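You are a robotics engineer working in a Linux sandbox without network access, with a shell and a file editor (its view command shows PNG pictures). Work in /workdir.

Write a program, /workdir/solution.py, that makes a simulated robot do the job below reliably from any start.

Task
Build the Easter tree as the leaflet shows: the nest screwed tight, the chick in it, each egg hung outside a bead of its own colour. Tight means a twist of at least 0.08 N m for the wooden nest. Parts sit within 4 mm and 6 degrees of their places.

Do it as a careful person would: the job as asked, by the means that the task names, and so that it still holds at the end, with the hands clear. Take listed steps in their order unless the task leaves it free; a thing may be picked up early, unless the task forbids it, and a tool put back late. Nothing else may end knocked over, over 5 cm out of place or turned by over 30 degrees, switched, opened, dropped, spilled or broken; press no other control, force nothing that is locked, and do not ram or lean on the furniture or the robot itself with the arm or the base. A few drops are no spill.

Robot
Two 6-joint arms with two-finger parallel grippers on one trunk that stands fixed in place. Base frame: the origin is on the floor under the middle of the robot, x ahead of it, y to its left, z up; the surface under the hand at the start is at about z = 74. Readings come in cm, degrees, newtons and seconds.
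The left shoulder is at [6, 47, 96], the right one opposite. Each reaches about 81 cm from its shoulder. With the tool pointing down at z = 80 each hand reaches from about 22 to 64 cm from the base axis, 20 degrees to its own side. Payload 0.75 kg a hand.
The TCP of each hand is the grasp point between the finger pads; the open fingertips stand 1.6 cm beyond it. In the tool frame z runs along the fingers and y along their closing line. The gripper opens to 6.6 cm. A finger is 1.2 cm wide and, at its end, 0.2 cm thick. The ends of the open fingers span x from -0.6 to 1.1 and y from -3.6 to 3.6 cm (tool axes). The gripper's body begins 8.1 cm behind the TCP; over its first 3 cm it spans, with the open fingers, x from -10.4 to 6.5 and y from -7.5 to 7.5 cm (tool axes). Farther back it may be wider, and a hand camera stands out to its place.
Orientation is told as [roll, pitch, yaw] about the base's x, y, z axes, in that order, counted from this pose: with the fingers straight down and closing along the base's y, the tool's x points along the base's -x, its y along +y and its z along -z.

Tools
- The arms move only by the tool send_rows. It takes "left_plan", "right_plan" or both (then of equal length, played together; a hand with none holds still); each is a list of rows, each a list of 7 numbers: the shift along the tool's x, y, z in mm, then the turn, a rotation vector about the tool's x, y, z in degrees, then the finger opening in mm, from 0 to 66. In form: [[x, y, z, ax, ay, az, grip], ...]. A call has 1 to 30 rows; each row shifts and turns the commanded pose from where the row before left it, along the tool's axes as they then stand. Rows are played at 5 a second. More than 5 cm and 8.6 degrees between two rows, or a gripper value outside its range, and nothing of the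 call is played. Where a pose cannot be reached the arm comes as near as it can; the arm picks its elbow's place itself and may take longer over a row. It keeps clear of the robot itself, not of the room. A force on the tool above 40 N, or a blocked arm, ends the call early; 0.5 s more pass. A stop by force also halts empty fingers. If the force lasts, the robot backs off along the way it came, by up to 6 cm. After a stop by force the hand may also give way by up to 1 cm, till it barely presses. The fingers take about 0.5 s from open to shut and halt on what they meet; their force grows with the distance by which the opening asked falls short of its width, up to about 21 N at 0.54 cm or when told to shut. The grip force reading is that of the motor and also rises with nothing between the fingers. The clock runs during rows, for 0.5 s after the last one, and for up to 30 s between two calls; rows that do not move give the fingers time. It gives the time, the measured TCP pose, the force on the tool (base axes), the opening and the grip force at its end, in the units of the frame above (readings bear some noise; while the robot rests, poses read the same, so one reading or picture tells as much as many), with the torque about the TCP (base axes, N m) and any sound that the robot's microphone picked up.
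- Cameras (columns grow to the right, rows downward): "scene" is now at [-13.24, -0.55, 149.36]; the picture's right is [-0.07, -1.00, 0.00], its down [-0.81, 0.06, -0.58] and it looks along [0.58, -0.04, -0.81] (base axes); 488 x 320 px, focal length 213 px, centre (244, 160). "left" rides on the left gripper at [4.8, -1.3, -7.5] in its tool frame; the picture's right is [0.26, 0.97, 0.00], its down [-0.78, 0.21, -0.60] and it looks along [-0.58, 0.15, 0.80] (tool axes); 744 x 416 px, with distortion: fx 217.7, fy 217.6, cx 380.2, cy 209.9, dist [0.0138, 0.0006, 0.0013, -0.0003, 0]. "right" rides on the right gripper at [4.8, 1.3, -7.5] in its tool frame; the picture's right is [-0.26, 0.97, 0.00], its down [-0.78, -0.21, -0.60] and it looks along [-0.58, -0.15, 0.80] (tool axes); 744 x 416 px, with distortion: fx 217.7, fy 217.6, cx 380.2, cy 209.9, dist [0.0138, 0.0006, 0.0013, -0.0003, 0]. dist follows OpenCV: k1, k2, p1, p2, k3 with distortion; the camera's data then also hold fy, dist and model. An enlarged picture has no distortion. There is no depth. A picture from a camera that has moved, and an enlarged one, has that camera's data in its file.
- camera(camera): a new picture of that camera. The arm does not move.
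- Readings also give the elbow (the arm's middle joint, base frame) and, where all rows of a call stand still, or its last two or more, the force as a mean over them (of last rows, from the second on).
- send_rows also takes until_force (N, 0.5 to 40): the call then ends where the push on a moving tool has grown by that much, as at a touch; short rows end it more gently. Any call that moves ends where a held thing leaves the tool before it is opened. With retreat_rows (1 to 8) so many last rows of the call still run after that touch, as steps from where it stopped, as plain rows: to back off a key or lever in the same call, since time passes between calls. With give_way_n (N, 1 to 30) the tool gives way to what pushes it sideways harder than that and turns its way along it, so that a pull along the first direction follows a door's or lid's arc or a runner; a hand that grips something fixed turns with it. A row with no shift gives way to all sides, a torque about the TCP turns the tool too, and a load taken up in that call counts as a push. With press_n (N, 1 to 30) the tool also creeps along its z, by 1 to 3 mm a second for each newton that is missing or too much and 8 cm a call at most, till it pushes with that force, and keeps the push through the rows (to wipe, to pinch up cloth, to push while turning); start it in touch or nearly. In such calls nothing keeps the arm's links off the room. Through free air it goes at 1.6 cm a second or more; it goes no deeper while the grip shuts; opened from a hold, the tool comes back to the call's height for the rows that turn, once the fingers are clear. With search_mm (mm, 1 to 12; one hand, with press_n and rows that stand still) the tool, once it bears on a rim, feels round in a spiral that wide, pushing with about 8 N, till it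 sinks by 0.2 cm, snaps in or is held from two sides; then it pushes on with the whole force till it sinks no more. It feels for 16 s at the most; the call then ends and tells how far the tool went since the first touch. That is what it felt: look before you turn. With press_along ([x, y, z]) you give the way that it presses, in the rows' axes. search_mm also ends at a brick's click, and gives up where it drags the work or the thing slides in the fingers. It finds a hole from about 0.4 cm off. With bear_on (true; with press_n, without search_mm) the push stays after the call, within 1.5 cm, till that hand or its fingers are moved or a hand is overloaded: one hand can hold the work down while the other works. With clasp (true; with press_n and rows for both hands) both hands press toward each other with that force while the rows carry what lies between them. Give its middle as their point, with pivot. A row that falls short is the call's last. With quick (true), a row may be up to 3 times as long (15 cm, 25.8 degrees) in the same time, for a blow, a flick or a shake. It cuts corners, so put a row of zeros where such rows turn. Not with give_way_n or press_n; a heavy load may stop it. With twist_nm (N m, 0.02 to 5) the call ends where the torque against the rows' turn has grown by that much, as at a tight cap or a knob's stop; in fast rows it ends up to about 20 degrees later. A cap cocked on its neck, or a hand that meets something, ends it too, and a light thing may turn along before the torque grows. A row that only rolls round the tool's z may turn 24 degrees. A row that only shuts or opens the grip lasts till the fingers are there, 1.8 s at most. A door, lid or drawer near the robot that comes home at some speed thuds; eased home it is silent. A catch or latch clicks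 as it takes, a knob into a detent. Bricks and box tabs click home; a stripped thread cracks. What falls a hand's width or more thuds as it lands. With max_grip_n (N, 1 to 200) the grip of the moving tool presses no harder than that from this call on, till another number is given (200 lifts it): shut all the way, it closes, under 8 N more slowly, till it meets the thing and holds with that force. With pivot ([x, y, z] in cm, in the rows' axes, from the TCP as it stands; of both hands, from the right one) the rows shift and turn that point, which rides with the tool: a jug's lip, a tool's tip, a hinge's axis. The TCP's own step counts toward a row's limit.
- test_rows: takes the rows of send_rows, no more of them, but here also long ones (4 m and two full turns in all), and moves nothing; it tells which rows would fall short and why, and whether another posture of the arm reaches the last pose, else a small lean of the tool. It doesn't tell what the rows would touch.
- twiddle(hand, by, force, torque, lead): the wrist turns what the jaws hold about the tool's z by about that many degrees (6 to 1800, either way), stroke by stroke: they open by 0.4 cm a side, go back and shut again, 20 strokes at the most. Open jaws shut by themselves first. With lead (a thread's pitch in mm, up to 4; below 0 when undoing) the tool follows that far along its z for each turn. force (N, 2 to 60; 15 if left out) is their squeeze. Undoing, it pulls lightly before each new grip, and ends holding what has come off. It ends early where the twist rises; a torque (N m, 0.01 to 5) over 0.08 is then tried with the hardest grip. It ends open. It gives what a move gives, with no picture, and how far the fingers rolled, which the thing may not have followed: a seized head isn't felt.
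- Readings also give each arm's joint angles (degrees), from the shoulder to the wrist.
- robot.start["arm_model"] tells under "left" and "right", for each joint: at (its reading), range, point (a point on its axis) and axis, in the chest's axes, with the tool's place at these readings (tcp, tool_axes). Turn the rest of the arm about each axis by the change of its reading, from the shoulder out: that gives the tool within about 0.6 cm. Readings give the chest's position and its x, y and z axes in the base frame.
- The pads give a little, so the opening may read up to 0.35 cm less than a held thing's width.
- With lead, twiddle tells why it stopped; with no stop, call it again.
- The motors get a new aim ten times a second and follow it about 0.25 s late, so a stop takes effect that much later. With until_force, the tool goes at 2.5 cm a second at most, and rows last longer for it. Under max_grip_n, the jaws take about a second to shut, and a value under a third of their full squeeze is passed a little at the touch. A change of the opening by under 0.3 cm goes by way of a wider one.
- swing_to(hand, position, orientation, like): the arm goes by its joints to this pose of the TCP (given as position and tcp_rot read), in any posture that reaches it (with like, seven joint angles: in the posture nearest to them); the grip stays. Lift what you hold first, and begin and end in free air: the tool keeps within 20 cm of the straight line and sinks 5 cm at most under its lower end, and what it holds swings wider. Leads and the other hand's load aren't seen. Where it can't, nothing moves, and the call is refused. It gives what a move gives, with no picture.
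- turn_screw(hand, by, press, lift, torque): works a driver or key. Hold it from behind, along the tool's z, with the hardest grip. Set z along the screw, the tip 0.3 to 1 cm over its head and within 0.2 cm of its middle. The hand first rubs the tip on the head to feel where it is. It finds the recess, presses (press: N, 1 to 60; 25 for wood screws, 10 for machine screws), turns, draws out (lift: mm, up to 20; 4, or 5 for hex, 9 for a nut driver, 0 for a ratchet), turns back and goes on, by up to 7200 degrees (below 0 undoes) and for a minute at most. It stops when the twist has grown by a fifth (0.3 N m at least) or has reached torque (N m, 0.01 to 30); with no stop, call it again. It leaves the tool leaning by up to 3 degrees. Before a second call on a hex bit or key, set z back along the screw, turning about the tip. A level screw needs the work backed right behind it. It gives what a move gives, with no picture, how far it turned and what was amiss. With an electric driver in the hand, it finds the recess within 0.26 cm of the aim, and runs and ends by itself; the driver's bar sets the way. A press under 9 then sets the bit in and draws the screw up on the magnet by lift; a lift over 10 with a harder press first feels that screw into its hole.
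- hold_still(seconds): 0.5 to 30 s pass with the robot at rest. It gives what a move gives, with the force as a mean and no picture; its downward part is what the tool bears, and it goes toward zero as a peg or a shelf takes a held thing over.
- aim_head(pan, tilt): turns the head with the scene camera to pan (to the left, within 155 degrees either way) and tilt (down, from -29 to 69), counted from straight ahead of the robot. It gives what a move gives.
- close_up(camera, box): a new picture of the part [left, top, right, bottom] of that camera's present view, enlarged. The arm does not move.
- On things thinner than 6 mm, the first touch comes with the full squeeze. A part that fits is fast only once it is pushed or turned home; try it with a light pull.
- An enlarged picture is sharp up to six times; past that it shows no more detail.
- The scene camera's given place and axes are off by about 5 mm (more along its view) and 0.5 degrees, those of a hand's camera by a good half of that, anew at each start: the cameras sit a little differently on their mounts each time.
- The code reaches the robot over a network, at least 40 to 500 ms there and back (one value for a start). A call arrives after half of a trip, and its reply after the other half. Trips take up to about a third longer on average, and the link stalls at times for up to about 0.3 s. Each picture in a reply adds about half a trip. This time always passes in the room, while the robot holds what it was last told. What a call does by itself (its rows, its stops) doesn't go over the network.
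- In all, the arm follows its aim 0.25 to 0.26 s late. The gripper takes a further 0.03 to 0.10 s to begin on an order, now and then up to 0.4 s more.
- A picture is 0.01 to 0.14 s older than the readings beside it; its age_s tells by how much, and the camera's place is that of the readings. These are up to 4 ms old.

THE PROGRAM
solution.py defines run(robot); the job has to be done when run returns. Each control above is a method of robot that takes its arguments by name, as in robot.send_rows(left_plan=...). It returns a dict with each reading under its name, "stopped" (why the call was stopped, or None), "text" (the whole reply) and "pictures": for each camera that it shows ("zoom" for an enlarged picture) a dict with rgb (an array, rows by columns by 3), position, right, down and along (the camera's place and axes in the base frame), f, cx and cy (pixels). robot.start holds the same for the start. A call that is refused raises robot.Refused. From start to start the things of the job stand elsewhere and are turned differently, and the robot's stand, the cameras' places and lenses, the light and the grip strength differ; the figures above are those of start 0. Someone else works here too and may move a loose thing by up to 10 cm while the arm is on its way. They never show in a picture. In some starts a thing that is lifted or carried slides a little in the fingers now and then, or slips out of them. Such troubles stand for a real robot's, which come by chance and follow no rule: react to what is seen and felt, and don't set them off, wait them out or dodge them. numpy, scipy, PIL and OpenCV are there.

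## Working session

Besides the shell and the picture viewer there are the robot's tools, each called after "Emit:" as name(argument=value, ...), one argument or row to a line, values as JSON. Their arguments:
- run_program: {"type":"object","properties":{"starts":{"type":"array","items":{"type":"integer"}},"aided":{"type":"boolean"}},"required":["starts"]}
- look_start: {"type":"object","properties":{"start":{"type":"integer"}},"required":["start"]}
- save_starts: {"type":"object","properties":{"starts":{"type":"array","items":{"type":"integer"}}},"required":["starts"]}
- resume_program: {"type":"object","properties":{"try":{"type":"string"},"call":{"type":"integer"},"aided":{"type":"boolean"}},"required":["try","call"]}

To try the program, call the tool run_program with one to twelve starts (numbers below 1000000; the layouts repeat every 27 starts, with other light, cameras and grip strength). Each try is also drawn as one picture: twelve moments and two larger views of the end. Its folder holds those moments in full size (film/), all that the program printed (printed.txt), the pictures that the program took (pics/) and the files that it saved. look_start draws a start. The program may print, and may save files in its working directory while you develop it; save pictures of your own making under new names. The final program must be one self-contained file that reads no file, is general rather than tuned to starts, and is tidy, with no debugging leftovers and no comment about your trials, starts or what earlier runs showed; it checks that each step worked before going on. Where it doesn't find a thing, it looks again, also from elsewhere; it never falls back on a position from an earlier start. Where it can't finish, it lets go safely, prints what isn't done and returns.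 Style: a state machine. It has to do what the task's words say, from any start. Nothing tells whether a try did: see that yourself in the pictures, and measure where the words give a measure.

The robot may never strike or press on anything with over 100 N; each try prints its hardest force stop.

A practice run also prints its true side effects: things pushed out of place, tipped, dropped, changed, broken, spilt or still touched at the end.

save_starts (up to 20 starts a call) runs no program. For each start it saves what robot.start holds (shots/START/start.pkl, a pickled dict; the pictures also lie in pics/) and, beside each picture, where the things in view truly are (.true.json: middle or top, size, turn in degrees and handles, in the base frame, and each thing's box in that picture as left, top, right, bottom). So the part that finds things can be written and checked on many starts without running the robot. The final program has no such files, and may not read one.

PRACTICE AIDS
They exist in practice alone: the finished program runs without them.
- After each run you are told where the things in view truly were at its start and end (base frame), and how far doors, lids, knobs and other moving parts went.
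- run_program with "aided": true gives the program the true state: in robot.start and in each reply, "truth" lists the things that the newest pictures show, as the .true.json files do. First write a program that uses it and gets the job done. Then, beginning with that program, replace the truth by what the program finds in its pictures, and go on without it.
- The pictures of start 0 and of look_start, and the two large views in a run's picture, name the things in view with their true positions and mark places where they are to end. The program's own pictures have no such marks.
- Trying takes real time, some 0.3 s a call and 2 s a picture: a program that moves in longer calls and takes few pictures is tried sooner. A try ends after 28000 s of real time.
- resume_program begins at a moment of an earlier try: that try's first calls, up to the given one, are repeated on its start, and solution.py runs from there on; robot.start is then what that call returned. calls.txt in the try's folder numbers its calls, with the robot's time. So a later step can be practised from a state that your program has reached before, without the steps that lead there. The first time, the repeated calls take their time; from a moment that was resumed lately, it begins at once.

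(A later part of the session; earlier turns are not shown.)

Emit:
run_program(
  starts=[2],
  aided=true,
)

```text
start 2: the program ran to its end; ended at 3 s after 13 calls; force stops 0; side effects: none; picture: runs/004_start2/film.png
truly, at the start (base frame, cm): long trunk piece middle [58.4, 28.0, 78.7], turned 74.0 degrees; longest branch middle [27.7, 3.0, 75.7], turned -90.0 degrees; hanging egg middle [52.0, -30.0, 77.8], turned -90.0 degrees; hanging egg middle [58.5, -52.1, 77.1], turned 149.0 degrees; short trunk piece middle [41.0, 25.4, 77.7], turned 3.0 degrees; long branch middle [29.1, -28.4, 75.7], turned 89.0 degrees; hanging egg middle [43.5, -25.1, 77.7], turned 173.0 degrees; hanging egg middle [59.8, -45.0, 77.1], turned 80.0 degrees; short trunk piece middle [38.9, 32.5, 77.1], turned -156.0 degrees; short branch middle [34.0, 3.0, 75.7], turned -90.0 degrees; hanging egg middle [35.3, -41.9, 77.7], turned -13.0 degrees; hanging egg middle [65.3, -36.7, 77.1], turned -8.0 degrees; studded trunk piece middle [41.0, 2.4, 77.3], turned 79.0 degrees; shortest branch middle [34.0, -27.0, 75.7], turned -90.0 degrees; hanging egg middle [43.1, -59.0, 77.1], turned -90.0 degrees; hanging egg middle [44.0, -30.0, 77.8], turned -90.0 degrees
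truly, at the end (base frame, cm): long trunk piece middle [58.4, 28.0, 78.7], turned 74.0 degrees; longest branch middle [27.7, 3.0, 75.7], turned -90.0 degrees; hanging egg middle [52.0, -30.0, 77.8], turned -90.0 degrees; hanging egg middle [58.5, -52.1, 77.1], turned 149.0 degrees; short trunk piece middle [41.0, 25.4, 77.7], turned 3.0 degrees; long branch middle [29.1, -28.4, 75.7], turned 89.0 degrees; hanging egg middle [43.5, -25.1, 77.7], turned 173.0 degrees; hanging egg middle [59.8, -45.0, 77.1], turned 80.0 degrees; short trunk piece middle [38.9, 32.5, 77.1], turned -156.0 degrees; short branch middle [34.0, 3.0, 75.7], turned -90.0 degrees; hanging egg middle [35.3, -41.9, 77.7], turned -13.0 degrees; hanging egg middle [65.3, -36.7, 77.1], turned -8.0 degrees; studded trunk piece middle [41.0, 2.4, 77.3], turned 79.0 degrees; shortest branch middle [34.0, -27.0, 75.7], turned -90.0 degrees; hanging egg middle [43.1, -59.0, 77.1], turned -90.0 degrees; hanging egg middle [44.0, -30.0, 77.8], turned -90.0 degrees
0, 'foot_top_z': [74.0, 80.2]}, {'name': 'short trunk piece', 'centre': [41.0, 25.4, 77.7], 'size': [3.2, 3.2, 6.2], 'yaw': 3.0, 'tilt': 0, 'foot_top_z': [74.6, 80.8]}, {'name': 'long branch', 'centre': [29.1, -28.4, 75.7], 'size': [23.7, 3.2, 2.2], 'yaw': 89.0, 'tilt': 0, 'foot_top_z': [74.6, 76.8]}, {'name': 'hanging egg', 'centre': [43.5, -25.1, 77.7], 'size': [3.0, 3.0, 6.2], 'yaw': 173.0, 'tilt': 0, 'foot_top_z': [74.6, 80.8]}, {'name': 'hanging egg', 'centre': [59.8, -45.0, 77.1], 'size': [3.0, 3.0, 6.2], 'yaw': 80.0, 'tilt': 0, 'foot_top_z': [74.0, 80.2]}, {'name': 'short trunk piece', 'centre': [38.9, 32.5, 77.1], 'size': [3.2, 3.2, 6.2], 'yaw': -156.0, 'tilt': 0, 'foot_top_z': [74.0, 80.2]}, {'name': 'short branch', 'centre': [34.0, 3.0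, 75.7], 'size': [18.9, 3.2, 2.2], 'yaw': -90.0, 'tilt': 0, 'foot_top_z': [74.6, 76.8]}, {'name': 'hanging egg', 'centre': [35.3, -41.9, 77.7], 'size': [3.0, 3.0, 6.2], 'yaw': -13.0, 'tilt': 0, 'foot_top_z': [74.6, 80.8]}, {'name': 'hanging egg', 'centre': [65.3, -36.7, 77.1], 'size': [3.0, 3.0, 6.2], 'yaw': -8.0, 'tilt': 0, 'foot_top_z': [74.0, 80.2]}, {'name': 'studded trunk piece', 'centre': [41.0, 2.4, 77.3], 'size': [3.2, 3.2, 5.4], 'yaw': 79.0, 'tilt': 0, 'foot_top_z': [74.6, 80.0]}, {'name': 'shortest branch', 'centre': [34.0, -27.0, 75.7], 'size': [14.9, 3.2, 2.2], 'yaw': -90.0, 'tilt': 0, 'foot_top_z': [74.6, 76.8]}, {'name': 'hanging egg', 'centre': [43.1, -59.0, 77.1], 'size': [3.0, 3.0, 6.2], 'yaw': -90.0, 'tilt': 0, 'foot_top_z': [74.0, 80.2]}, {'name': 'hanging egg', 'centre': [44.0, -30.0, 77.8], 'size': [3.0, 3.0, 6.2], 'yaw': -90.0, 'tilt': 0, 'foot_top_z': [74.7, 80.9]}]
0.3447682857513428 {'position': array([-12.93,  -2.29, 150.18]), 'right': array([-0.2826, -0.9592,  0.    ]), 'down': array([-0.7159,  0.2109, -0.6656]), 'along': array([ 0.6385, -0.1881, -0.7463]), 'f': 1006.4, 'cx': 730.9, 'cy': 45.7, 'age_s': 0.029, 'rgb': (320, 488, 3)} None
0.4305737018585205 {'position': array([-12.93,  -2.29, 150.18]), 'right': array([-0.2826, -0.9592,  0.    ]), 'down': array([-0.7159,  0.2109, -0.6656]), 'along': array([ 0.6385, -0.1881, -0.7463]), 'f': 1531.5, 'cx': 584.9, 'cy': -208.7, 'age_s': 0.036, 'rgb': (320, 488, 3)} None
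0.344468355178833 {'position': array([-12.93,  -2.29, 150.18]), 'right': array([-0.2826, -0.9592,  0.    ]), 'down': array([-0.7159,  0.2109, -0.6656]), 'along': array([ 0.6385, -0.1881, -0.7463]), 'f': 1761.3, 'cx': -44.0, 'cy': -120.0, 'age_s': 0.044, 'rgb': (320, 488, 3)} None
```

```bash
cd /workdir; ls -R runs/004_start2; cut -c1-600 runs/004_start2/printed.txt | head -30; cat runs/004_start2/calls.txt
```

```text
runs/004_start2:
calls.txt
film
film.png
pics
printed.txt
solution.py
z0.png
z1.png
z10.png
z11.png
z12.png
z2.png
z3.png
z4.png
z5.png
z6.png
z7.png
z8.png
z9.png

runs/004_start2/film:
00_0s.png
01_0s.png
02_0s.png
03_0s.png
04_0s.png
05_0s.png
06_3s.png
07_3s.png
08_3s.png
09_3s.png
10_3s.png
11_3s.png

runs/004_start2/pics:
000_left.json
000_left.png
000_right.json
000_right.png
000_scene.json
000_scene.png
001_zoom.json
001_zoom.png
002_zoom.json
002_zoom.png
003_zoom.json
003_zoom.png
004_zoom.json
004_zoom.png
005_zoom.json
005_zoom.png
006_zoom.json
006_zoom.png
007_zoom.json
007_zoom.png
008_zoom.json
008_zoom.png
009_zoom.json
009_zoom.png
010_zoom.json
010_zoom.png
011_zoom.json
011_zoom.png
012_zoom.json
012_zoom.png
013_zoom.json
013_zoom.png
/workdir/runs/004_start2 ['Refused', '__class__', '__delattr__', '__dict__', '__dir__', '__doc__', '__eq__', '__firstlineno__', '__format__', '__ge__', '__getattr__', '__getattribute__', '__getstate__', '__gt__', '__hash__', '__init__', '__init_subclass__', '__le__', '__lt__', '__module__', '__ne__', '__new__', '__reduce__', '__reduce_ex__', '__repr__', '__setattr__', '__sizeof__', '__static_attributes__', '__str__', '__subclasshook__', '__weakref__', '_answer', '_n', 'start']
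dict_keys(['stopped', 'text', 't', 'left_position', 'left_tcp_rot', 'left_contact_force', 'left_torque', 'left_grip_width', 'left_grasp_force', 'left_joint angles', 'left_elbow', 'right_position', 'right_tcp_rot', 'right_contact_force', 'right_torque', 'right_grip_width', 'right_grasp_force', 'right_joint angles', 'right_elbow', 'chest position', 'chest axes', 'head pan, tilt', 'truth', 'pictures', 'arm_model'])
[{'name': 'long trunk piece', 'centre': [58.4, 28.0, 78.7], 'size': [3.2, 3.2, 9.3], 'yaw': 74.0, 'tilt': 0, 'foot_top_z': [74.0, 83.3]}, {'name': 'longest branch', 'centre': [27.7, 3.0, 75.7], 'size': [27.7, 3.2, 2.2], 'yaw': -90.0, 'tilt': 0, 'foot_top_z': [74.6, 76.8]}, {'name': 'hanging egg', 'centre': [52.0, -30.0, 77.8], 'size': [3.0, 3.0, 6.2], 'yaw': -90.0, 'tilt': 0, 'foot_top_z': [74.7, 80.9]}, {'name': 'hanging egg', 'centre': [58.5, -52.1, 77.1], 'size': [3.0, 3.0, 6.2], 'yaw': 149.0, 'tilt': 0, 'foot_top_z': [74.0, 80.2]}, {'name': 'short trunk piece', 'centre': [41.0, 25.4, 77.7]
0.4548356533050537 {'position': array([-12.93,  -2.29, 150.18]), 'right': array([-0.2826, -0.9592,  0.    ]), 'down': array([-0.7159,  0.2109, -0.6656]), 'along': array([ 0.6385, -0.1881, -0.7463]), 'f': 782.8, 'cx': 364.9, 'cy': 320.0, 'age_s': 0.044, 'rgb': (320, 488, 3)} None
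3.55 times; it has an f, cx and cy of its own
[{'name': 'long trunk piece', 'centre': [58.4, 28.0, 78.7], 'size': [3.2, 3.2, 9.3], 'yaw': 74.0, 'tilt': 0, 'foot_top_z': [74.0, 83.3]}, {'name': 'longest branch', 'centre': [27.7, 3.0, 75.7], 'size': [27.7, 3.2, 2.2], 'yaw': -90.0, 'tilt': 0, 'foot_top_z': [74.6, 76.8]}, {'name': 'hanging egg', 'centre': [52.0, -30.0, 77.8], 'size': [3.0, 3.0, 6.2], 'yaw': -90.0, 'tilt': 0, 'foot_top_z': [74.7, 80.9]}, {'name': 'hanging egg', 'centre': [58.5, -52.1, 77.1], 'size': [3.0, 3.0, 6.2], 'yaw': 149.0, 'tilt': 0, 'foot_top_z': [74.0, 80.2]}, {'name': 'short trunk piece', 'centre': [41.0, 25.4, 77.7]
0.38144588470458984 {'position': array([-12.93,  -2.29, 150.18]), 'right': array([-0.2826, -0.9592,  0.    ]), 'down': array([-0.7159,  0.2109, -0.6656]), 'along': array([ 0.6385, -0.1881, -0.7463]), 'f': 1761.3, 'cx': 716.0, 'cy': 656.0, 'age_s': 0.018, 'rgb': (320, 488, 3)} None
0.35135889053344727 {'position': array([-12.93,  -2.29, 150.18]), 'right': array([-0.2826, -0.9592,  0.    ]), 'down': array([-0.7159,  0.2109, -0.6656]), 'along': array([ 0.6385, -0.1881, -0.7463]), 'f': 1761.3, 'cx': 316.0, 'cy': 688.0, 'age_s': 0.025, 'rgb': (320, 488, 3)} None
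0.34145092964172363 {'position': array([-12.93,  -2.29, 150.18]), 'right': array([-0.2826, -0.9592,  0.    ]), 'down': array([-0.7159,  0.2109, -0.6656]), 'along': array([ 0.6385, -0.1881, -0.7463]), 'f': 1761.3, 'cx': 676.0, 'cy': 480.0, 'age_s': 0.022, 'rgb': (320, 488, 3)} None
0.3590519428253174 {'position': array([-12.93,  -2.29, 150.18]), 'right': array([-0.2826, -0.9592,  0.    ]), 'down': array([-0.7159,  0.2109, -0.6656]), 'along': array([ 0.6385, -0.1881, -0.7463]), 'f': 1761.3, 'cx': 292.0, 'cy': 512.0, 'age_s': 0.029, 'rgb': (320, 488, 3)} None
0.42371201515197754 {'position': array([-12.93,  -2.29, 150.18]), 'right': array([-0.2826, -0.9592,  0.    ]), 'down': array([-0.7159,  0.2109, -0.6656]), 'along': array([ 0.6385, -0.1881, -0.7463]), 'f': 1761.3, 'cx': 636.0, 'cy': 336.0, 'age_s': 0.037, 'rgb': (320, 488, 3)} None
0.38295650482177734 {'position': array([-12.93,  -2.29, 150.18]), 'right': array([-0.2826, -0.9592,  0.    ]), 'down': array([-0.7159,  0.2109, -0.6656]), 'along': array([ 0.6385, -0.1881, -0.7463]), 'f': 1761.3, 'cx': 276.0, 'cy': 384.0, 'age_s': 0.044, 'rgb': (320, 488, 3)} None
0.3526918888092041 {'position': array([-12.93,  -2.29, 150.18]), 'right': array([-0.2826, -0.9592,  0.    ]), 'down': array([-0.7159,  0.2109, -0.6656]), 'along': array([ 0.6385, -0.1881, -0.7463]), 'f': 1761.3, 'cx': 356.0, 'cy': 80.0, 'age_s': 0.018, 'rgb': (320, 488, 3)} None
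8.00 times; it has an f, cx and cy of its own
[{'name': 'long trunk piece', 'centre': [58.4, 28.0, 78.7], 'size': [3.2, 3.2, 9.3], 'yaw': 74.0, 'tilt': 0, 'foot_top_z': [74.0, 83.3]}, {'name': 'longest branch', 'centre': [27.7, 3.0, 75.7], 'size': [27.7, 3.2, 2.2], 'yaw': -90.0, 'tilt': 0, 'foot_top_z': [74.6, 76.8]}, {'name': 'hanging egg', 'centre': [52.0, -30.0, 77.8], 'size': [3.0, 3.0, 6.2], 'yaw': -90.0, 'tilt': 0, 'foot_top_z': [74.7, 80.9]}, {'name': 'hanging egg', 'centre': [58.5, -52.1, 77.1], 'size': [3.0, 3.0, 6.2], 'yaw': 149.0, 'tilt': 0, 'foot_top_z': [74.0, 80.2]}, {'name': 'short trunk piece', 'centre': [41.0, 25.4, 77.7]
0.3844313621520996 {'position': array([-12.93,  -2.29, 150.18]), 'right': array([-0.2826, -0.9592,  0.    ]), 'down': array([-0.7159,  0.2109, -0.6656]), 'along': array([ 0.6385, -0.1881, -0.7463]), 'f': 1761.3, 'cx': -44.0, 'cy': 240.0, 'age_s': 0.025, 'rgb': (320, 488, 3)} None
8.00 times; it has an f, cx and cy of its own
[{'name': 'long trunk piece', 'centre': [58.4, 28.0, 78.7], 'size': [3.2, 3.2, 9.3], 'yaw': 74.0, 'tilt': 0, 'foot_top_z': [74.0, 83.3]}, {'name': 'longest branch', 'centre': [27.7, 3.0, 75.7], 'size': [27.7, 3.2, 2.2], 'yaw': -90.0, 'tilt': 0, 'foot_top_z': [74.6, 76.8]}, {'name': 'hanging egg', 'centre': [52.0, -30.0, 77.8], 'size': [3.0, 3.0, 6.2], 'yaw': -90.0, 'tilt': 0, 'foot_top_z': [74.7, 80.9]}, {'name': 'hanging egg', 'centre': [58.5, -52.1, 77.1], 'size': [3.0, 3.0, 6.2], 'yaw': 149.0, 'tilt': 0, 'foot_top_z': [74.0, 80.2]}, {'name': 'short trunk piece', 'centre': [41.0, 25.4, 77.7]
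0.37636542320251465 {'position': array([-12.93,  -2.29, 150.18]), 'right': array([-0.2826, -0.9592,  0.    ]), 'down': array([-0.7159,  0.2109, -0.6656]), 'along': array([ 0.6385, -0.1881, -0.7463]), 'f': 1565.6, 'cx': 681.3, 'cy': 35.6, 'age_s': 0.022, 'rgb': (320, 488, 3)} None
7.11 times; it has an f, cx and cy of its own
[{'name': 'long trunk piece', 'centre': [58.4, 28.0, 78.7], 'size': [3.2, 3.2, 9.3], 'yaw': 74.0, 'tilt': 0, 'foot_top_z': [74.0, 83.3]}, {'name': 'longest branch', 'centre': [27.7, 3.0, 75.7], 'size': [27.7, 3.2, 2.2], 'yaw': -90.0, 'tilt': 0, 'foot_top_z': [74.6, 76.8]}, {'name': 'hanging egg', 'centre': [52.0, -30.0, 77.8], 'size': [3.0, 3.0, 6.2], 'yaw': -90.0, 'tilt': 0, 'foot_top_z': [74.7, 80.9]}, {'name': 'hanging egg', 'centre': [58.5, -52.1, 77.1], 'size': [3.0, 3.0, 6.2], 'yaw': 149.0, 'tilt': 0, 'foot_top_z': [74.0, 80.2]}, {'name': 'short trunk piece', 'centre': [41.0, 25.4, 77.7]
0.3447682857513428 {'position': array([-12.93,  -2.29, 150.18]), 'right': array([-0.2826, -0.9592,  0.    ]), 'down': array([-0.7159,  0.2109, -0.6656]), 'along': array([ 0.6385, -0.1881, -0.7463]), 'f': 1006.4, 'cx': 730.9, 'cy': 45.7, 'age_s': 0.029, 'rgb': (320, 488, 3)} None
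0.4305737018585205 {'position': array([-12.93,  -2.29, 150.18]), 'right': array([-0.2826, -0.9592,  0.    ]), 'down': array([-0.7159,  0.2109, -0.6656]), 'along': array([ 0.6385, -0.1881, -0.7463]), 'f': 1531.5, 'cx': 584.9, 'cy': -208.7, 'age_s': 0.036, 'rgb': (320, 488, 3)} None
0.344468355178833 {'position': array([-12.93,  -2.29, 150.18]), 'right': array([-0.2826, -0.9592,  0.    ]), 'down': array([-0.7159,  0.2109, -0.6656]), 'along': array([ 0.6385, -0.1881, -0.7463]), 'f': 1761.3, 'cx': -44.0, 'cy': -120.0, 'age_s': 0.044, 'rgb': (320, 488, 3)} None
1 0.1 s close_up
2 0.3 s close_up
3 0.6 s close_up
4 0.8 s close_up
5 1.1 s close_up
6 1.3 s close_up
7 1.5 s close_up
8 1.8 s close_up
9 2.0 s close_up
10 2.2 s close_up
11 2.5 s close_up
12 2.7 s close_up
13 3.0 s close_up
```

View /workdir/runs/004_start2/film.png

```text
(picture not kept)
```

```bash
cd /workdir; mkdir -p tools; cat > tools/mont.py <<'EOF'
import sys,cv2,numpy as np
def mont(files,cols,scale=1.0,out='/workdir/pics/m.png',label=True):
    ims=[cv2.imread(f) if isinstance(f,str) else f for f in files]
    ims=[cv2.resize(i,None,fx=scale,fy=scale,interpolation=cv2.INTER_AREA if scale<1 else cv2.INTER_CUBIC) for i in ims]
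    h=max(i.shape[0] for i in ims); w=max(i.shape[1] for i in ims)
    rows=(len(ims)+cols-1)//cols
    o=np.zeros((rows*h,cols*w,3),np.uint8)
    for k,i in enumerate(ims):
        r,c=divmod(k,cols); o[r*h:r*h+i.shape[0],c*w:c*w+i.shape[1]]=i
        if label and isinstance(files[k],str): cv2.putText(o,files[k].split('/')[-1][:-4],(c*w+3,r*h+13),0,0.45,(0,255,255),1)
    cv2.imwrite(out,o)
if __name__=='__main__':
    mont(sys.argv[3:],int(sys.argv[1]),float(sys.argv[2]))
EOF
cd runs/004_start2; python3 ../../tools/mont.py 3 1 z{0,1,2,3,4,5,6,7,8,9,10,11}.png
```

```text
(no output)
```

View /workdir/pics/m.png

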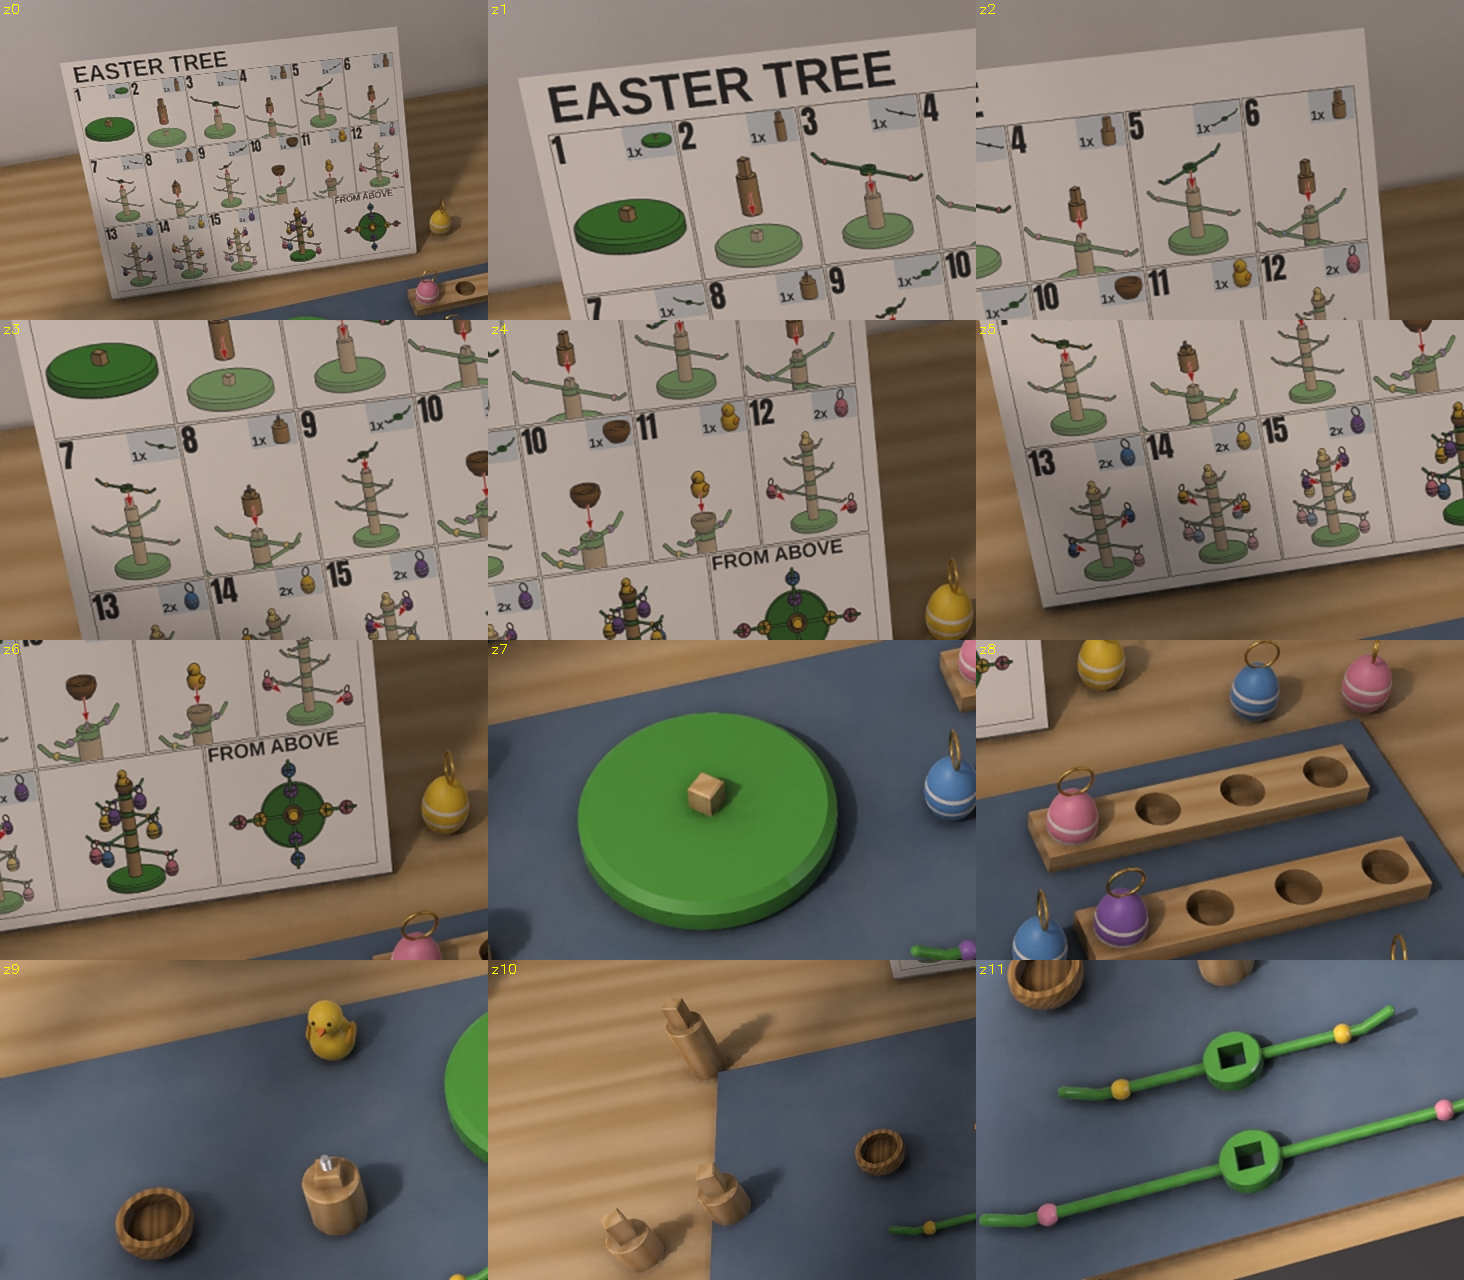

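```bash
cd /workdir; python3 -c "
import json,pickle,numpy as np
seen=set()
for s in range(29):
    for t in json.load(open(f'shots/{s}/pics/000_scene.true.json'))['things']:
        k=(t['name'],t['tilt']>0)
        if k not in seen or (t['tilt'] and 'egg' not in t['name']): seen.add(k); t.pop('box',0); print(s,t)
for s in range(0,29,2):
    d=pickle.load(open(f'shots/{s}/start.pkl','rb'))
    p=d['pictures']
    print(s,p['scene']['position'],p['scene']['f'],p['left']['f'],p['right']['f'],p['right']['cx'],p['right']['dist'][:2],d['left_position'],d['left_tcp_rot'],d['right_position'],d['right_tcp_rot'])
"
```

```text
0 {'name': 'long trunk piece', 'centre': [32.6, -13.4, 79.2], 'size': [3.2, 3.2, 9.3], 'yaw': -16.0, 'tilt': 0, 'foot_top_z': [74.6, 83.9]}
0 {'name': 'longest branch', 'centre': [27.7, 3.0, 75.7], 'size': [27.7, 3.2, 2.2], 'yaw': -90.0, 'tilt': 0, 'foot_top_z': [74.6, 76.8]}
0 {'name': 'hanging egg', 'centre': [61.1, -58.6, 77.1], 'size': [3.0, 3.0, 6.2], 'yaw': -33.0, 'tilt': 0, 'foot_top_z': [74.0, 80.2]}
0 {'name': 'short trunk piece', 'centre': [42.9, 29.2, 77.1], 'size': [3.2, 3.2, 6.2], 'yaw': -84.0, 'tilt': 0, 'foot_top_z': [74.0, 80.2]}
0 {'name': 'long branch', 'centre': [27.7, -27.0, 75.7], 'size': [23.7, 3.2, 2.2], 'yaw': -90.0, 'tilt': 0, 'foot_top_z': [74.6, 76.8]}
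0 {'name': 'short branch', 'centre': [34.0, 3.0, 75.7], 'size': [18.9, 3.2, 2.2], 'yaw': -90.0, 'tilt': 0, 'foot_top_z': [74.6, 76.8]}
0 {'name': 'studded trunk piece', 'centre': [67.2, 25.2, 76.7], 'size': [3.2, 3.2, 5.4], 'yaw': -97.0, 'tilt': 0, 'foot_top_z': [74.0, 79.5]}
0 {'name': 'shortest branch', 'centre': [34.0, -27.0, 75.7], 'size': [14.9, 3.2, 2.2], 'yaw': -90.0, 'tilt': 0, 'foot_top_z': [74.6, 76.8]}
1 {'name': 'wooden chick', 'centre': [55.5, 18.1, 76.8], 'size': [2.8, 3.2, 4.3], 'yaw': 166.0, 'tilt': 0, 'foot_top_z': [74.6, 78.9]}
3 {'name': 'hanging egg', 'centre': [62.5, -48.8, 75.3], 'size': [3.0, 3.0, 6.2], 'yaw': 126.0, 'tilt': 97, 'foot_top_z': [73.1, 77.6]}
6 {'name': 'short trunk piece', 'centre': [68.9, 20.2, 77.4], 'size': [3.2, 3.2, 6.2], 'yaw': 128.0, 'tilt': 13, 'foot_top_z': [73.8, 80.9]}
7 {'name': 'short trunk piece', 'centre': [63.9, 17.0, 77.4], 'size': [3.2, 3.2, 6.2], 'yaw': 23.0, 'tilt': 13, 'foot_top_z': [73.9, 80.8]}
9 {'name': 'short trunk piece', 'centre': [66.5, 9.2, 75.6], 'size': [3.2, 3.2, 6.2], 'yaw': 92.0, 'tilt': 90, 'foot_top_z': [73.3, 77.8]}
10 {'name': 'long trunk piece', 'centre': [40.1, 32.4, 75.6], 'size': [3.2, 3.2, 9.3], 'yaw': -178.0, 'tilt': 90, 'foot_top_z': [73.3, 77.8]}
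12 {'name': 'wooden nest', 'centre': [39.0, 27.9, 75.5], 'size': [4.2, 4.2, 2.4], 'yaw': 91.0, 'tilt': 21, 'foot_top_z': [73.7, 77.4]}
12 {'name': 'project board', 'centre': [40.5, -12.0, 74.9], 'size': [78.0, 33.0, 1.9], 'yaw': -90.0, 'tilt': 0, 'foot_top_z': [74.0, 75.9]}
13 {'name': 'studded trunk piece', 'centre': [50.6, 21.8, 75.6], 'size': [3.2, 3.2, 5.4], 'yaw': -173.0, 'tilt': 90, 'foot_top_z': [73.4, 77.8]}
14 {'name': 'long trunk piece', 'centre': [40.1, 26.8, 75.6], 'size': [3.2, 3.2, 9.3], 'yaw': 6.0, 'tilt': 90, 'foot_top_z': [73.7, 77.5]}
14 {'name': 'short trunk piece', 'centre': [56.0, 27.0, 75.6], 'size': [3.2, 3.2, 6.2], 'yaw': 1.0, 'tilt': 90, 'foot_top_z': [73.7, 77.5]}
14 {'name': 'wooden nest', 'centre': [48.3, 21.5, 75.8], 'size': [4.2, 4.2, 2.4], 'yaw': 51.0, 'tilt': 0, 'foot_top_z': [74.6, 77.0]}
15 {'name': 'wooden chick', 'centre': [71.7, 20.4, 75.2], 'size': [2.8, 3.2, 4.3], 'yaw': -58.0, 'tilt': 102, 'foot_top_z': [73.0, 77.5]}
16 {'name': 'short trunk piece', 'centre': [61.5, 25.9, 75.6], 'size': [3.2, 3.2, 6.2], 'yaw': -85.0, 'tilt': 90, 'foot_top_z': [73.3, 77.8]}
18 {'name': 'short trunk piece', 'centre': [59.0, 20.9, 77.3], 'size': [3.2, 3.2, 6.2], 'yaw': -172.0, 'tilt': 12, 'foot_top_z': [73.9, 80.8]}
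18 {'name': 'short trunk piece', 'centre': [61.3, 28.7, 75.6], 'size': [3.2, 3.2, 6.2], 'yaw': -68.0, 'tilt': 90, 'foot_top_z': [73.3, 77.8]}
19 {'name': 'short trunk piece', 'centre': [60.5, 34.2, 75.6], 'size': [3.2, 3.2, 6.2], 'yaw': -54.0, 'tilt': 90, 'foot_top_z': [73.7, 77.5]}
20 {'name': 'short trunk piece', 'centre': [46.9, 31.0, 75.6], 'size': [3.2, 3.2, 6.2], 'yaw': 0.0, 'tilt': 90, 'foot_top_z': [73.7, 77.5]}
22 {'name': 'long trunk piece', 'centre': [62.6, 15.2, 75.6], 'size': [3.2, 3.2, 9.3], 'yaw': 96.0, 'tilt': 90, 'foot_top_z': [73.4, 77.8]}
24 {'name': 'long trunk piece', 'centre': [46.8, 32.7, 75.6], 'size': [3.2, 3.2, 9.3], 'yaw': 6.0, 'tilt': 90, 'foot_top_z': [73.3, 77.8]}
0 [-13.24  -0.55 149.36] 212.8 217.7 217.7 380.2 [0.0138 0.0006] [38.73, 28.03, 100.37] [0.4, 0.8, -0.1] [27.29, -9.4, 106.94] [-0.8, 0.4, 0.2]
2 [-12.93  -2.29 150.18] 220.2 217.7 217.7 380.2 [0.0138 0.0006] [42.3, 34.4, 104.99] [0.3, 0.7, -0.1] [38.0, -63.67, 95.04] [0.7, 1.5, -0.1]
4 [-12.6   -0.92 150.26] 246.0 217.7 217.7 380.2 [0.0138 0.0006] [32.75, 13.28, 104.87] [0.7, 0.5, -0.1] [27.33, -9.15, 105.35] [-0.8, 0.4, 0.2]
6 [-13.01  -0.64 149.65] 184.8 217.7 217.7 380.2 [0.0138 0.0006] [31.95, 15.13, 102.85] [0.7, 0.5, -0.2] [34.01, -9.1, 102.15] [-0.7, 0.6, 0.2]
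8 [-12.91   0.38 149.75] 251.6 217.7 217.7 380.2 [0.0138 0.0006] [30.12, 32.96, 102.06] [0.3, 0.6, -0.1] [39.17, -61.1, 95.01] [0.6, 1.6, -0.2]
10 [-13.31  -0.81 149.29] 236.0 217.7 217.7 380.2 [0.0138 0.0006] [33.46, 24.97, 104.5] [0.4, 0.7, -0.1] [28.65, -3.06, 103.83] [-0.9, 0.4, 0.3]
12 [-1.2610e+01 -9.0000e-02  1.5019e+02] 183.3 217.7 217.7 380.2 [0.0138 0.0006] [40.22, 31.16, 101.37] [0.3, 0.7, 0.0] [34.57, -6.67, 96.13] [-0.8, 0.5, 0.3]
14 [-13.26  -0.76 149.36] 214.3 217.7 217.7 380.2 [0.0138 0.0006] [40.05, 31.21, 107.01] [0.4, 0.7, -0.1] [28.62, -3.62, 103.76] [-0.8, 0.4, 0.3]
16 [-12.62  -0.32 150.17] 191.6 217.7 217.7 380.2 [0.0138 0.0006] [39.05, 23.76, 99.16] [0.5, 0.7, 0.0] [27.42, -8.89, 105.81] [-0.8, 0.5, 0.3]
18 [-13.37  -1.15 149.27] 200.0 217.7 217.7 380.2 [0.0138 0.0006] [39.09, 29.64, 98.86] [0.4, 0.6, -0.2] [37.22, -65.05, 95.17] [0.8, 1.4, -0.1]
20 [-12.57  -0.52 150.26] 202.0 217.7 217.7 380.2 [0.0138 0.0006] [35.61, 29.84, 103.38] [0.4, 0.6, -0.1] [34.6, -6.14, 96.08] [-0.7, 0.6, 0.3]
22 [-13.83  -4.11 150.05] 191.6 217.7 217.7 380.2 [0.0138 0.0006] [41.59, 22.87, 98.76] [0.5, 0.7, -0.2] [32.74, -13.02, 104.94] [-0.6, 0.6, 0.3]
24 [-13.79  -1.14 148.81] 251.8 217.7 217.7 380.2 [0.0138 0.0006] [35.91, 28.85, 107.91] [0.3, 0.7, 0.0] [37.28, -65.19, 98.97] [0.8, 1.4, -0.1]
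26 [-12.71  -0.78 150.07] 229.3 217.7 217.7 380.2 [0.0138 0.0006] [38.65, 40.77, 100.78] [0.2, 0.8, 0.0] [39.31, -60.9, 95.22] [0.6, 1.5, -0.2]
28 [-12.35  -0.32 150.61] 192.0 217.7 217.7 380.2 [0.0138 0.0006] [36.99, 19.34, 98.26] [0.6, 0.6, -0.2] [33.54, -10.72, 101.95] [-0.6, 0.5, 0.2]
```

```bash
cd /workdir; cat > solution.py <<'EOF'
import numpy as np, cv2, pickle, os, time
def run(robot):
    def go(rows,**k):
        t=time.time()
        r=robot.send_rows(right_plan=rows,**k)
        print(rows[0],len(rows),r['t'],r['right_position'],r['right_tcp_rot'],r['right_contact_force'],r['right_joint angles'],list(r['pictures']),round(time.time()-t,2))
        return r
    r=go([[0,0,0,0,0,0,66]])
    print(r['text'])
    go([[0,0,0,0,0,0,66]])
    go([[0,30,0,0,0,0,66]]*10)
    go([[0,0,0,0,0,0,66]])
    go([[0,0,0,0,0,0,66]]*5)
    for i in range(6): go([[0,1,0,0,0,0,66]])
    for i in range(10): go([[0,-1,0,0,0,0,66]])
    for i in range(8): go([[0,0,1,0,0,0,66]])
    for i in range(10): go([[0,0,-2,0,0,0,66]])
    for i in range(5): go([[2,0,0,0,0,0,66]])
    for i in range(6): go([[-2,0,0,0,0,0,66]])
    t=time.time(); r=robot.test_rows(right_plan=[[-100,0,0,0,0,0,66]]*5); print(r,time.time()-t)
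    t=time.time(); r=robot.camera(camera='right'); print(r['text'],r.keys(),time.time()-t)
    t=time.time(); r=robot.close_up(camera='right',box=[0,0,744,416]); print(r['text'],{k:(v if k!='rgb' else v.shape) for k,v in r['pictures']['zoom'].items()},time.time()-t)
    t=time.time(); r=robot.close_up(camera='right',box=[200,100,400,200]); print(r['text'],{k:(v if k!='rgb' else v.shape) for k,v in r['pictures']['zoom'].items()},time.time()-t)
    t=time.time(); r=robot.aim_head(pan=0,tilt=50); print(r['head pan, tilt'],list(r['pictures']),time.time()-t)
    t=time.time(); r=robot.hold_still(seconds=5); print(r['right_position'],list(r['pictures']),time.time()-t)
EOF
```

```text
(no output)
```

Emit:
run_program(
  starts=[2],
)

```text
start 2: the program ran to its end; ended at 54 s after 56 calls; force stops 0; side effects: none; picture: runs/005_start2/film.png
truly, at the start (base frame, cm): long trunk piece middle [58.4, 28.0, 78.7], turned 74.0 degrees; longest branch middle [27.7, 3.0, 75.7], turned -90.0 degrees; hanging egg middle [52.0, -30.0, 77.8], turned -90.0 degrees; hanging egg middle [58.5, -52.1, 77.1], turned 149.0 degrees; short trunk piece middle [41.0, 25.4, 77.7], turned 3.0 degrees; long branch middle [29.1, -28.4, 75.7], turned 89.0 degrees; hanging egg middle [43.5, -25.1, 77.7], turned 173.0 degrees; hanging egg middle [59.8, -45.0, 77.1], turned 80.0 degrees; short trunk piece middle [38.9, 32.5, 77.1], turned -156.0 degrees; short branch middle [34.0, 3.0, 75.7], turned -90.0 degrees; hanging egg middle [35.3, -41.9, 77.7], turned -13.0 degrees; hanging egg middle [65.3, -36.7, 77.1], turned -8.0 degrees; studded trunk piece middle [41.0, 2.4, 77.3], turned 79.0 degrees; shortest branch middle [34.0, -27.0, 75.7], turned -90.0 degrees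; hanging egg middle [43.1, -59.0, 77.1], turned -90.0 degrees; hanging egg middle [44.0, -30.0, 77.8], turned -90.0 degrees
truly, at the end (base frame, cm): long trunk piece middle [58.4, 28.0, 78.7], turned 74.0 degrees; longest branch middle [27.7, 3.0, 75.7], turned -90.0 degrees; hanging egg middle [52.0, -30.0, 77.8], turned -90.0 degrees; hanging egg middle [58.5, -52.1, 77.1], turned 149.0 degrees; short trunk piece middle [41.0, 25.4, 77.7], turned 3.0 degrees; long branch middle [29.1, -28.4, 75.7], turned 89.0 degrees; hanging egg middle [43.5, -25.1, 77.7], turned 173.0 degrees; hanging egg middle [59.8, -45.0, 77.1], turned 80.0 degrees; short trunk piece middle [38.9, 32.5, 77.1], turned -156.0 degrees; short branch middle [34.0, 3.0, 75.7], turned -90.0 degrees; hanging egg middle [35.3, -41.9, 77.7], turned -13.0 degrees; hanging egg middle [65.3, -36.7, 77.1], turned -8.0 degrees; studded trunk piece middle [41.0, 2.4, 77.3], turned 79.0 degrees; shortest branch middle [34.0, -27.0, 75.7], turned -90.0 degrees; hanging egg middle [43.1, -59.0, 77.1], turned -90.0 degrees; hanging egg middle [44.0, -30.0, 77.8], turned -90.0 degrees
-0.1, 1.8, -0.1] [7.8, 3.0, -0.3] [21.4, 1.2, 0.0, 108.0, 0.6, 72.6, 21.3] [] 0.45
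[2, 0, 0, 0, 0, 0, 66] 1 38.8 [37.72, -34.23, 96.12] [-0.1, 1.7, -0.1] [8.0, 3.7, -0.5] [21.6, 0.9, 0.0, 108.2, 0.6, 72.6, 21.4] [] 0.45
[2, 0, 0, 0, 0, 0, 66] 1 39.7 [37.49, -34.26, 96.11] [-0.1, 1.8, -0.1] [8.7, 3.6, -0.4] [21.7, 0.5, 0.0, 108.7, 0.6, 72.6, 21.6] [] 0.43
[2, 0, 0, 0, 0, 0, 66] 1 40.5 [37.3, -34.28, 96.19] [-0.1, 1.8, -0.1] [8.1, 4.3, 0.1] [21.8, 0.1, 0.0, 109.1, 0.6, 72.5, 21.6] [] 0.47
[-2, 0, 0, 0, 0, 0, 66] 1 41.4 [37.29, -34.28, 96.19] [-0.1, 1.8, -0.1] [3.4, 1.0, -0.2] [21.8, 0.1, 0.0, 109.1, 0.6, 72.6, 21.6] [] 0.41
[-2, 0, 0, 0, 0, 0, 66] 1 42.3 [37.29, -34.27, 96.2] [-0.1, 1.7, -0.1] [-1.6, -0.6, -2.4] [21.8, 0.1, 0.0, 109.1, 0.6, 72.6, 21.6] [] 0.61
[-2, 0, 0, 0, 0, 0, 66] 1 43.1 [37.36, -34.23, 96.32] [0.0, 1.5, 0.0] [-5.9, -1.9, -3.1] [21.8, 0.1, 0.0, 108.8, 0.6, 72.6, 21.6] [] 0.45
[-2, 0, 0, 0, 0, 0, 66] 1 44.0 [37.62, -34.27, 96.41] [0.1, 1.3, -0.1] [-6.7, -2.1, -2.3] [21.6, 0.3, 0.0, 108.4, 0.6, 72.6, 21.4] [] 0.44
[-2, 0, 0, 0, 0, 0, 66] 1 44.8 [37.79, -34.21, 96.37] [0.0, 1.4, -0.1] [-7.0, -2.4, -3.2] [21.6, 0.6, 0.0, 108.1, 0.6, 72.6, 21.4] [] 0.44
[-2, 0, 0, 0, 0, 0, 66] 1 45.7 [38.02, -34.25, 96.41] [0.1, 1.4, -0.1] [-7.3, -2.6, -2.7] [21.4, 0.9, 0.0, 107.5, 0.6, 72.8, 21.2] [] 0.66
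{'stopped': None, 'text': 'right hand would fall short: row 3, 4, 5 (row 3: the arm is stretched; short by 7.1 cm and 0.0 degrees; no clear posture reaches the last pose from here)', 'right hand would fall short': 'row 3, 4, 5 (row 3: the arm is stretched; short by 7.1 cm and 0.0 degrees; no clear posture reaches the last pose from here)', 'pictures': {}} 0.29529356956481934
taken dict_keys(['stopped', 'text', 'taken', 'pictures']) 0.8801784515380859
1.01 times; it has an f, cx and cy of its own {'position': array([ 33.31, -32.92, 103.89]), 'right': array([ 0.2585,  0.966 , -0.0057]), 'down': array([ 0.7895, -0.2079,  0.5775]), 'along': array([ 0.5567, -0.1538, -0.8164]), 'f': 220.9, 'cx': 377.8, 'cy': 211.0, 'age_s': 0.015, 'rgb': (417, 744, 3)} 0.6567826271057129
3.75 times; it has an f, cx and cy of its own {'position': array([ 33.31, -32.92, 103.89]), 'right': array([ 0.2585,  0.966 , -0.0056]), 'down': array([ 0.7895, -0.2079,  0.5775]), 'along': array([ 0.5568, -0.1537, -0.8163]), 'f': 817.4, 'cx': 669.4, 'cy': 432.9, 'age_s': 0.022, 'rgb': (417, 744, 3)} 0.6399457454681396
[0.0, 50.0] [] 0.8091506958007812
[38.12, -34.25, 96.46] [] 2.4446020126342773
```

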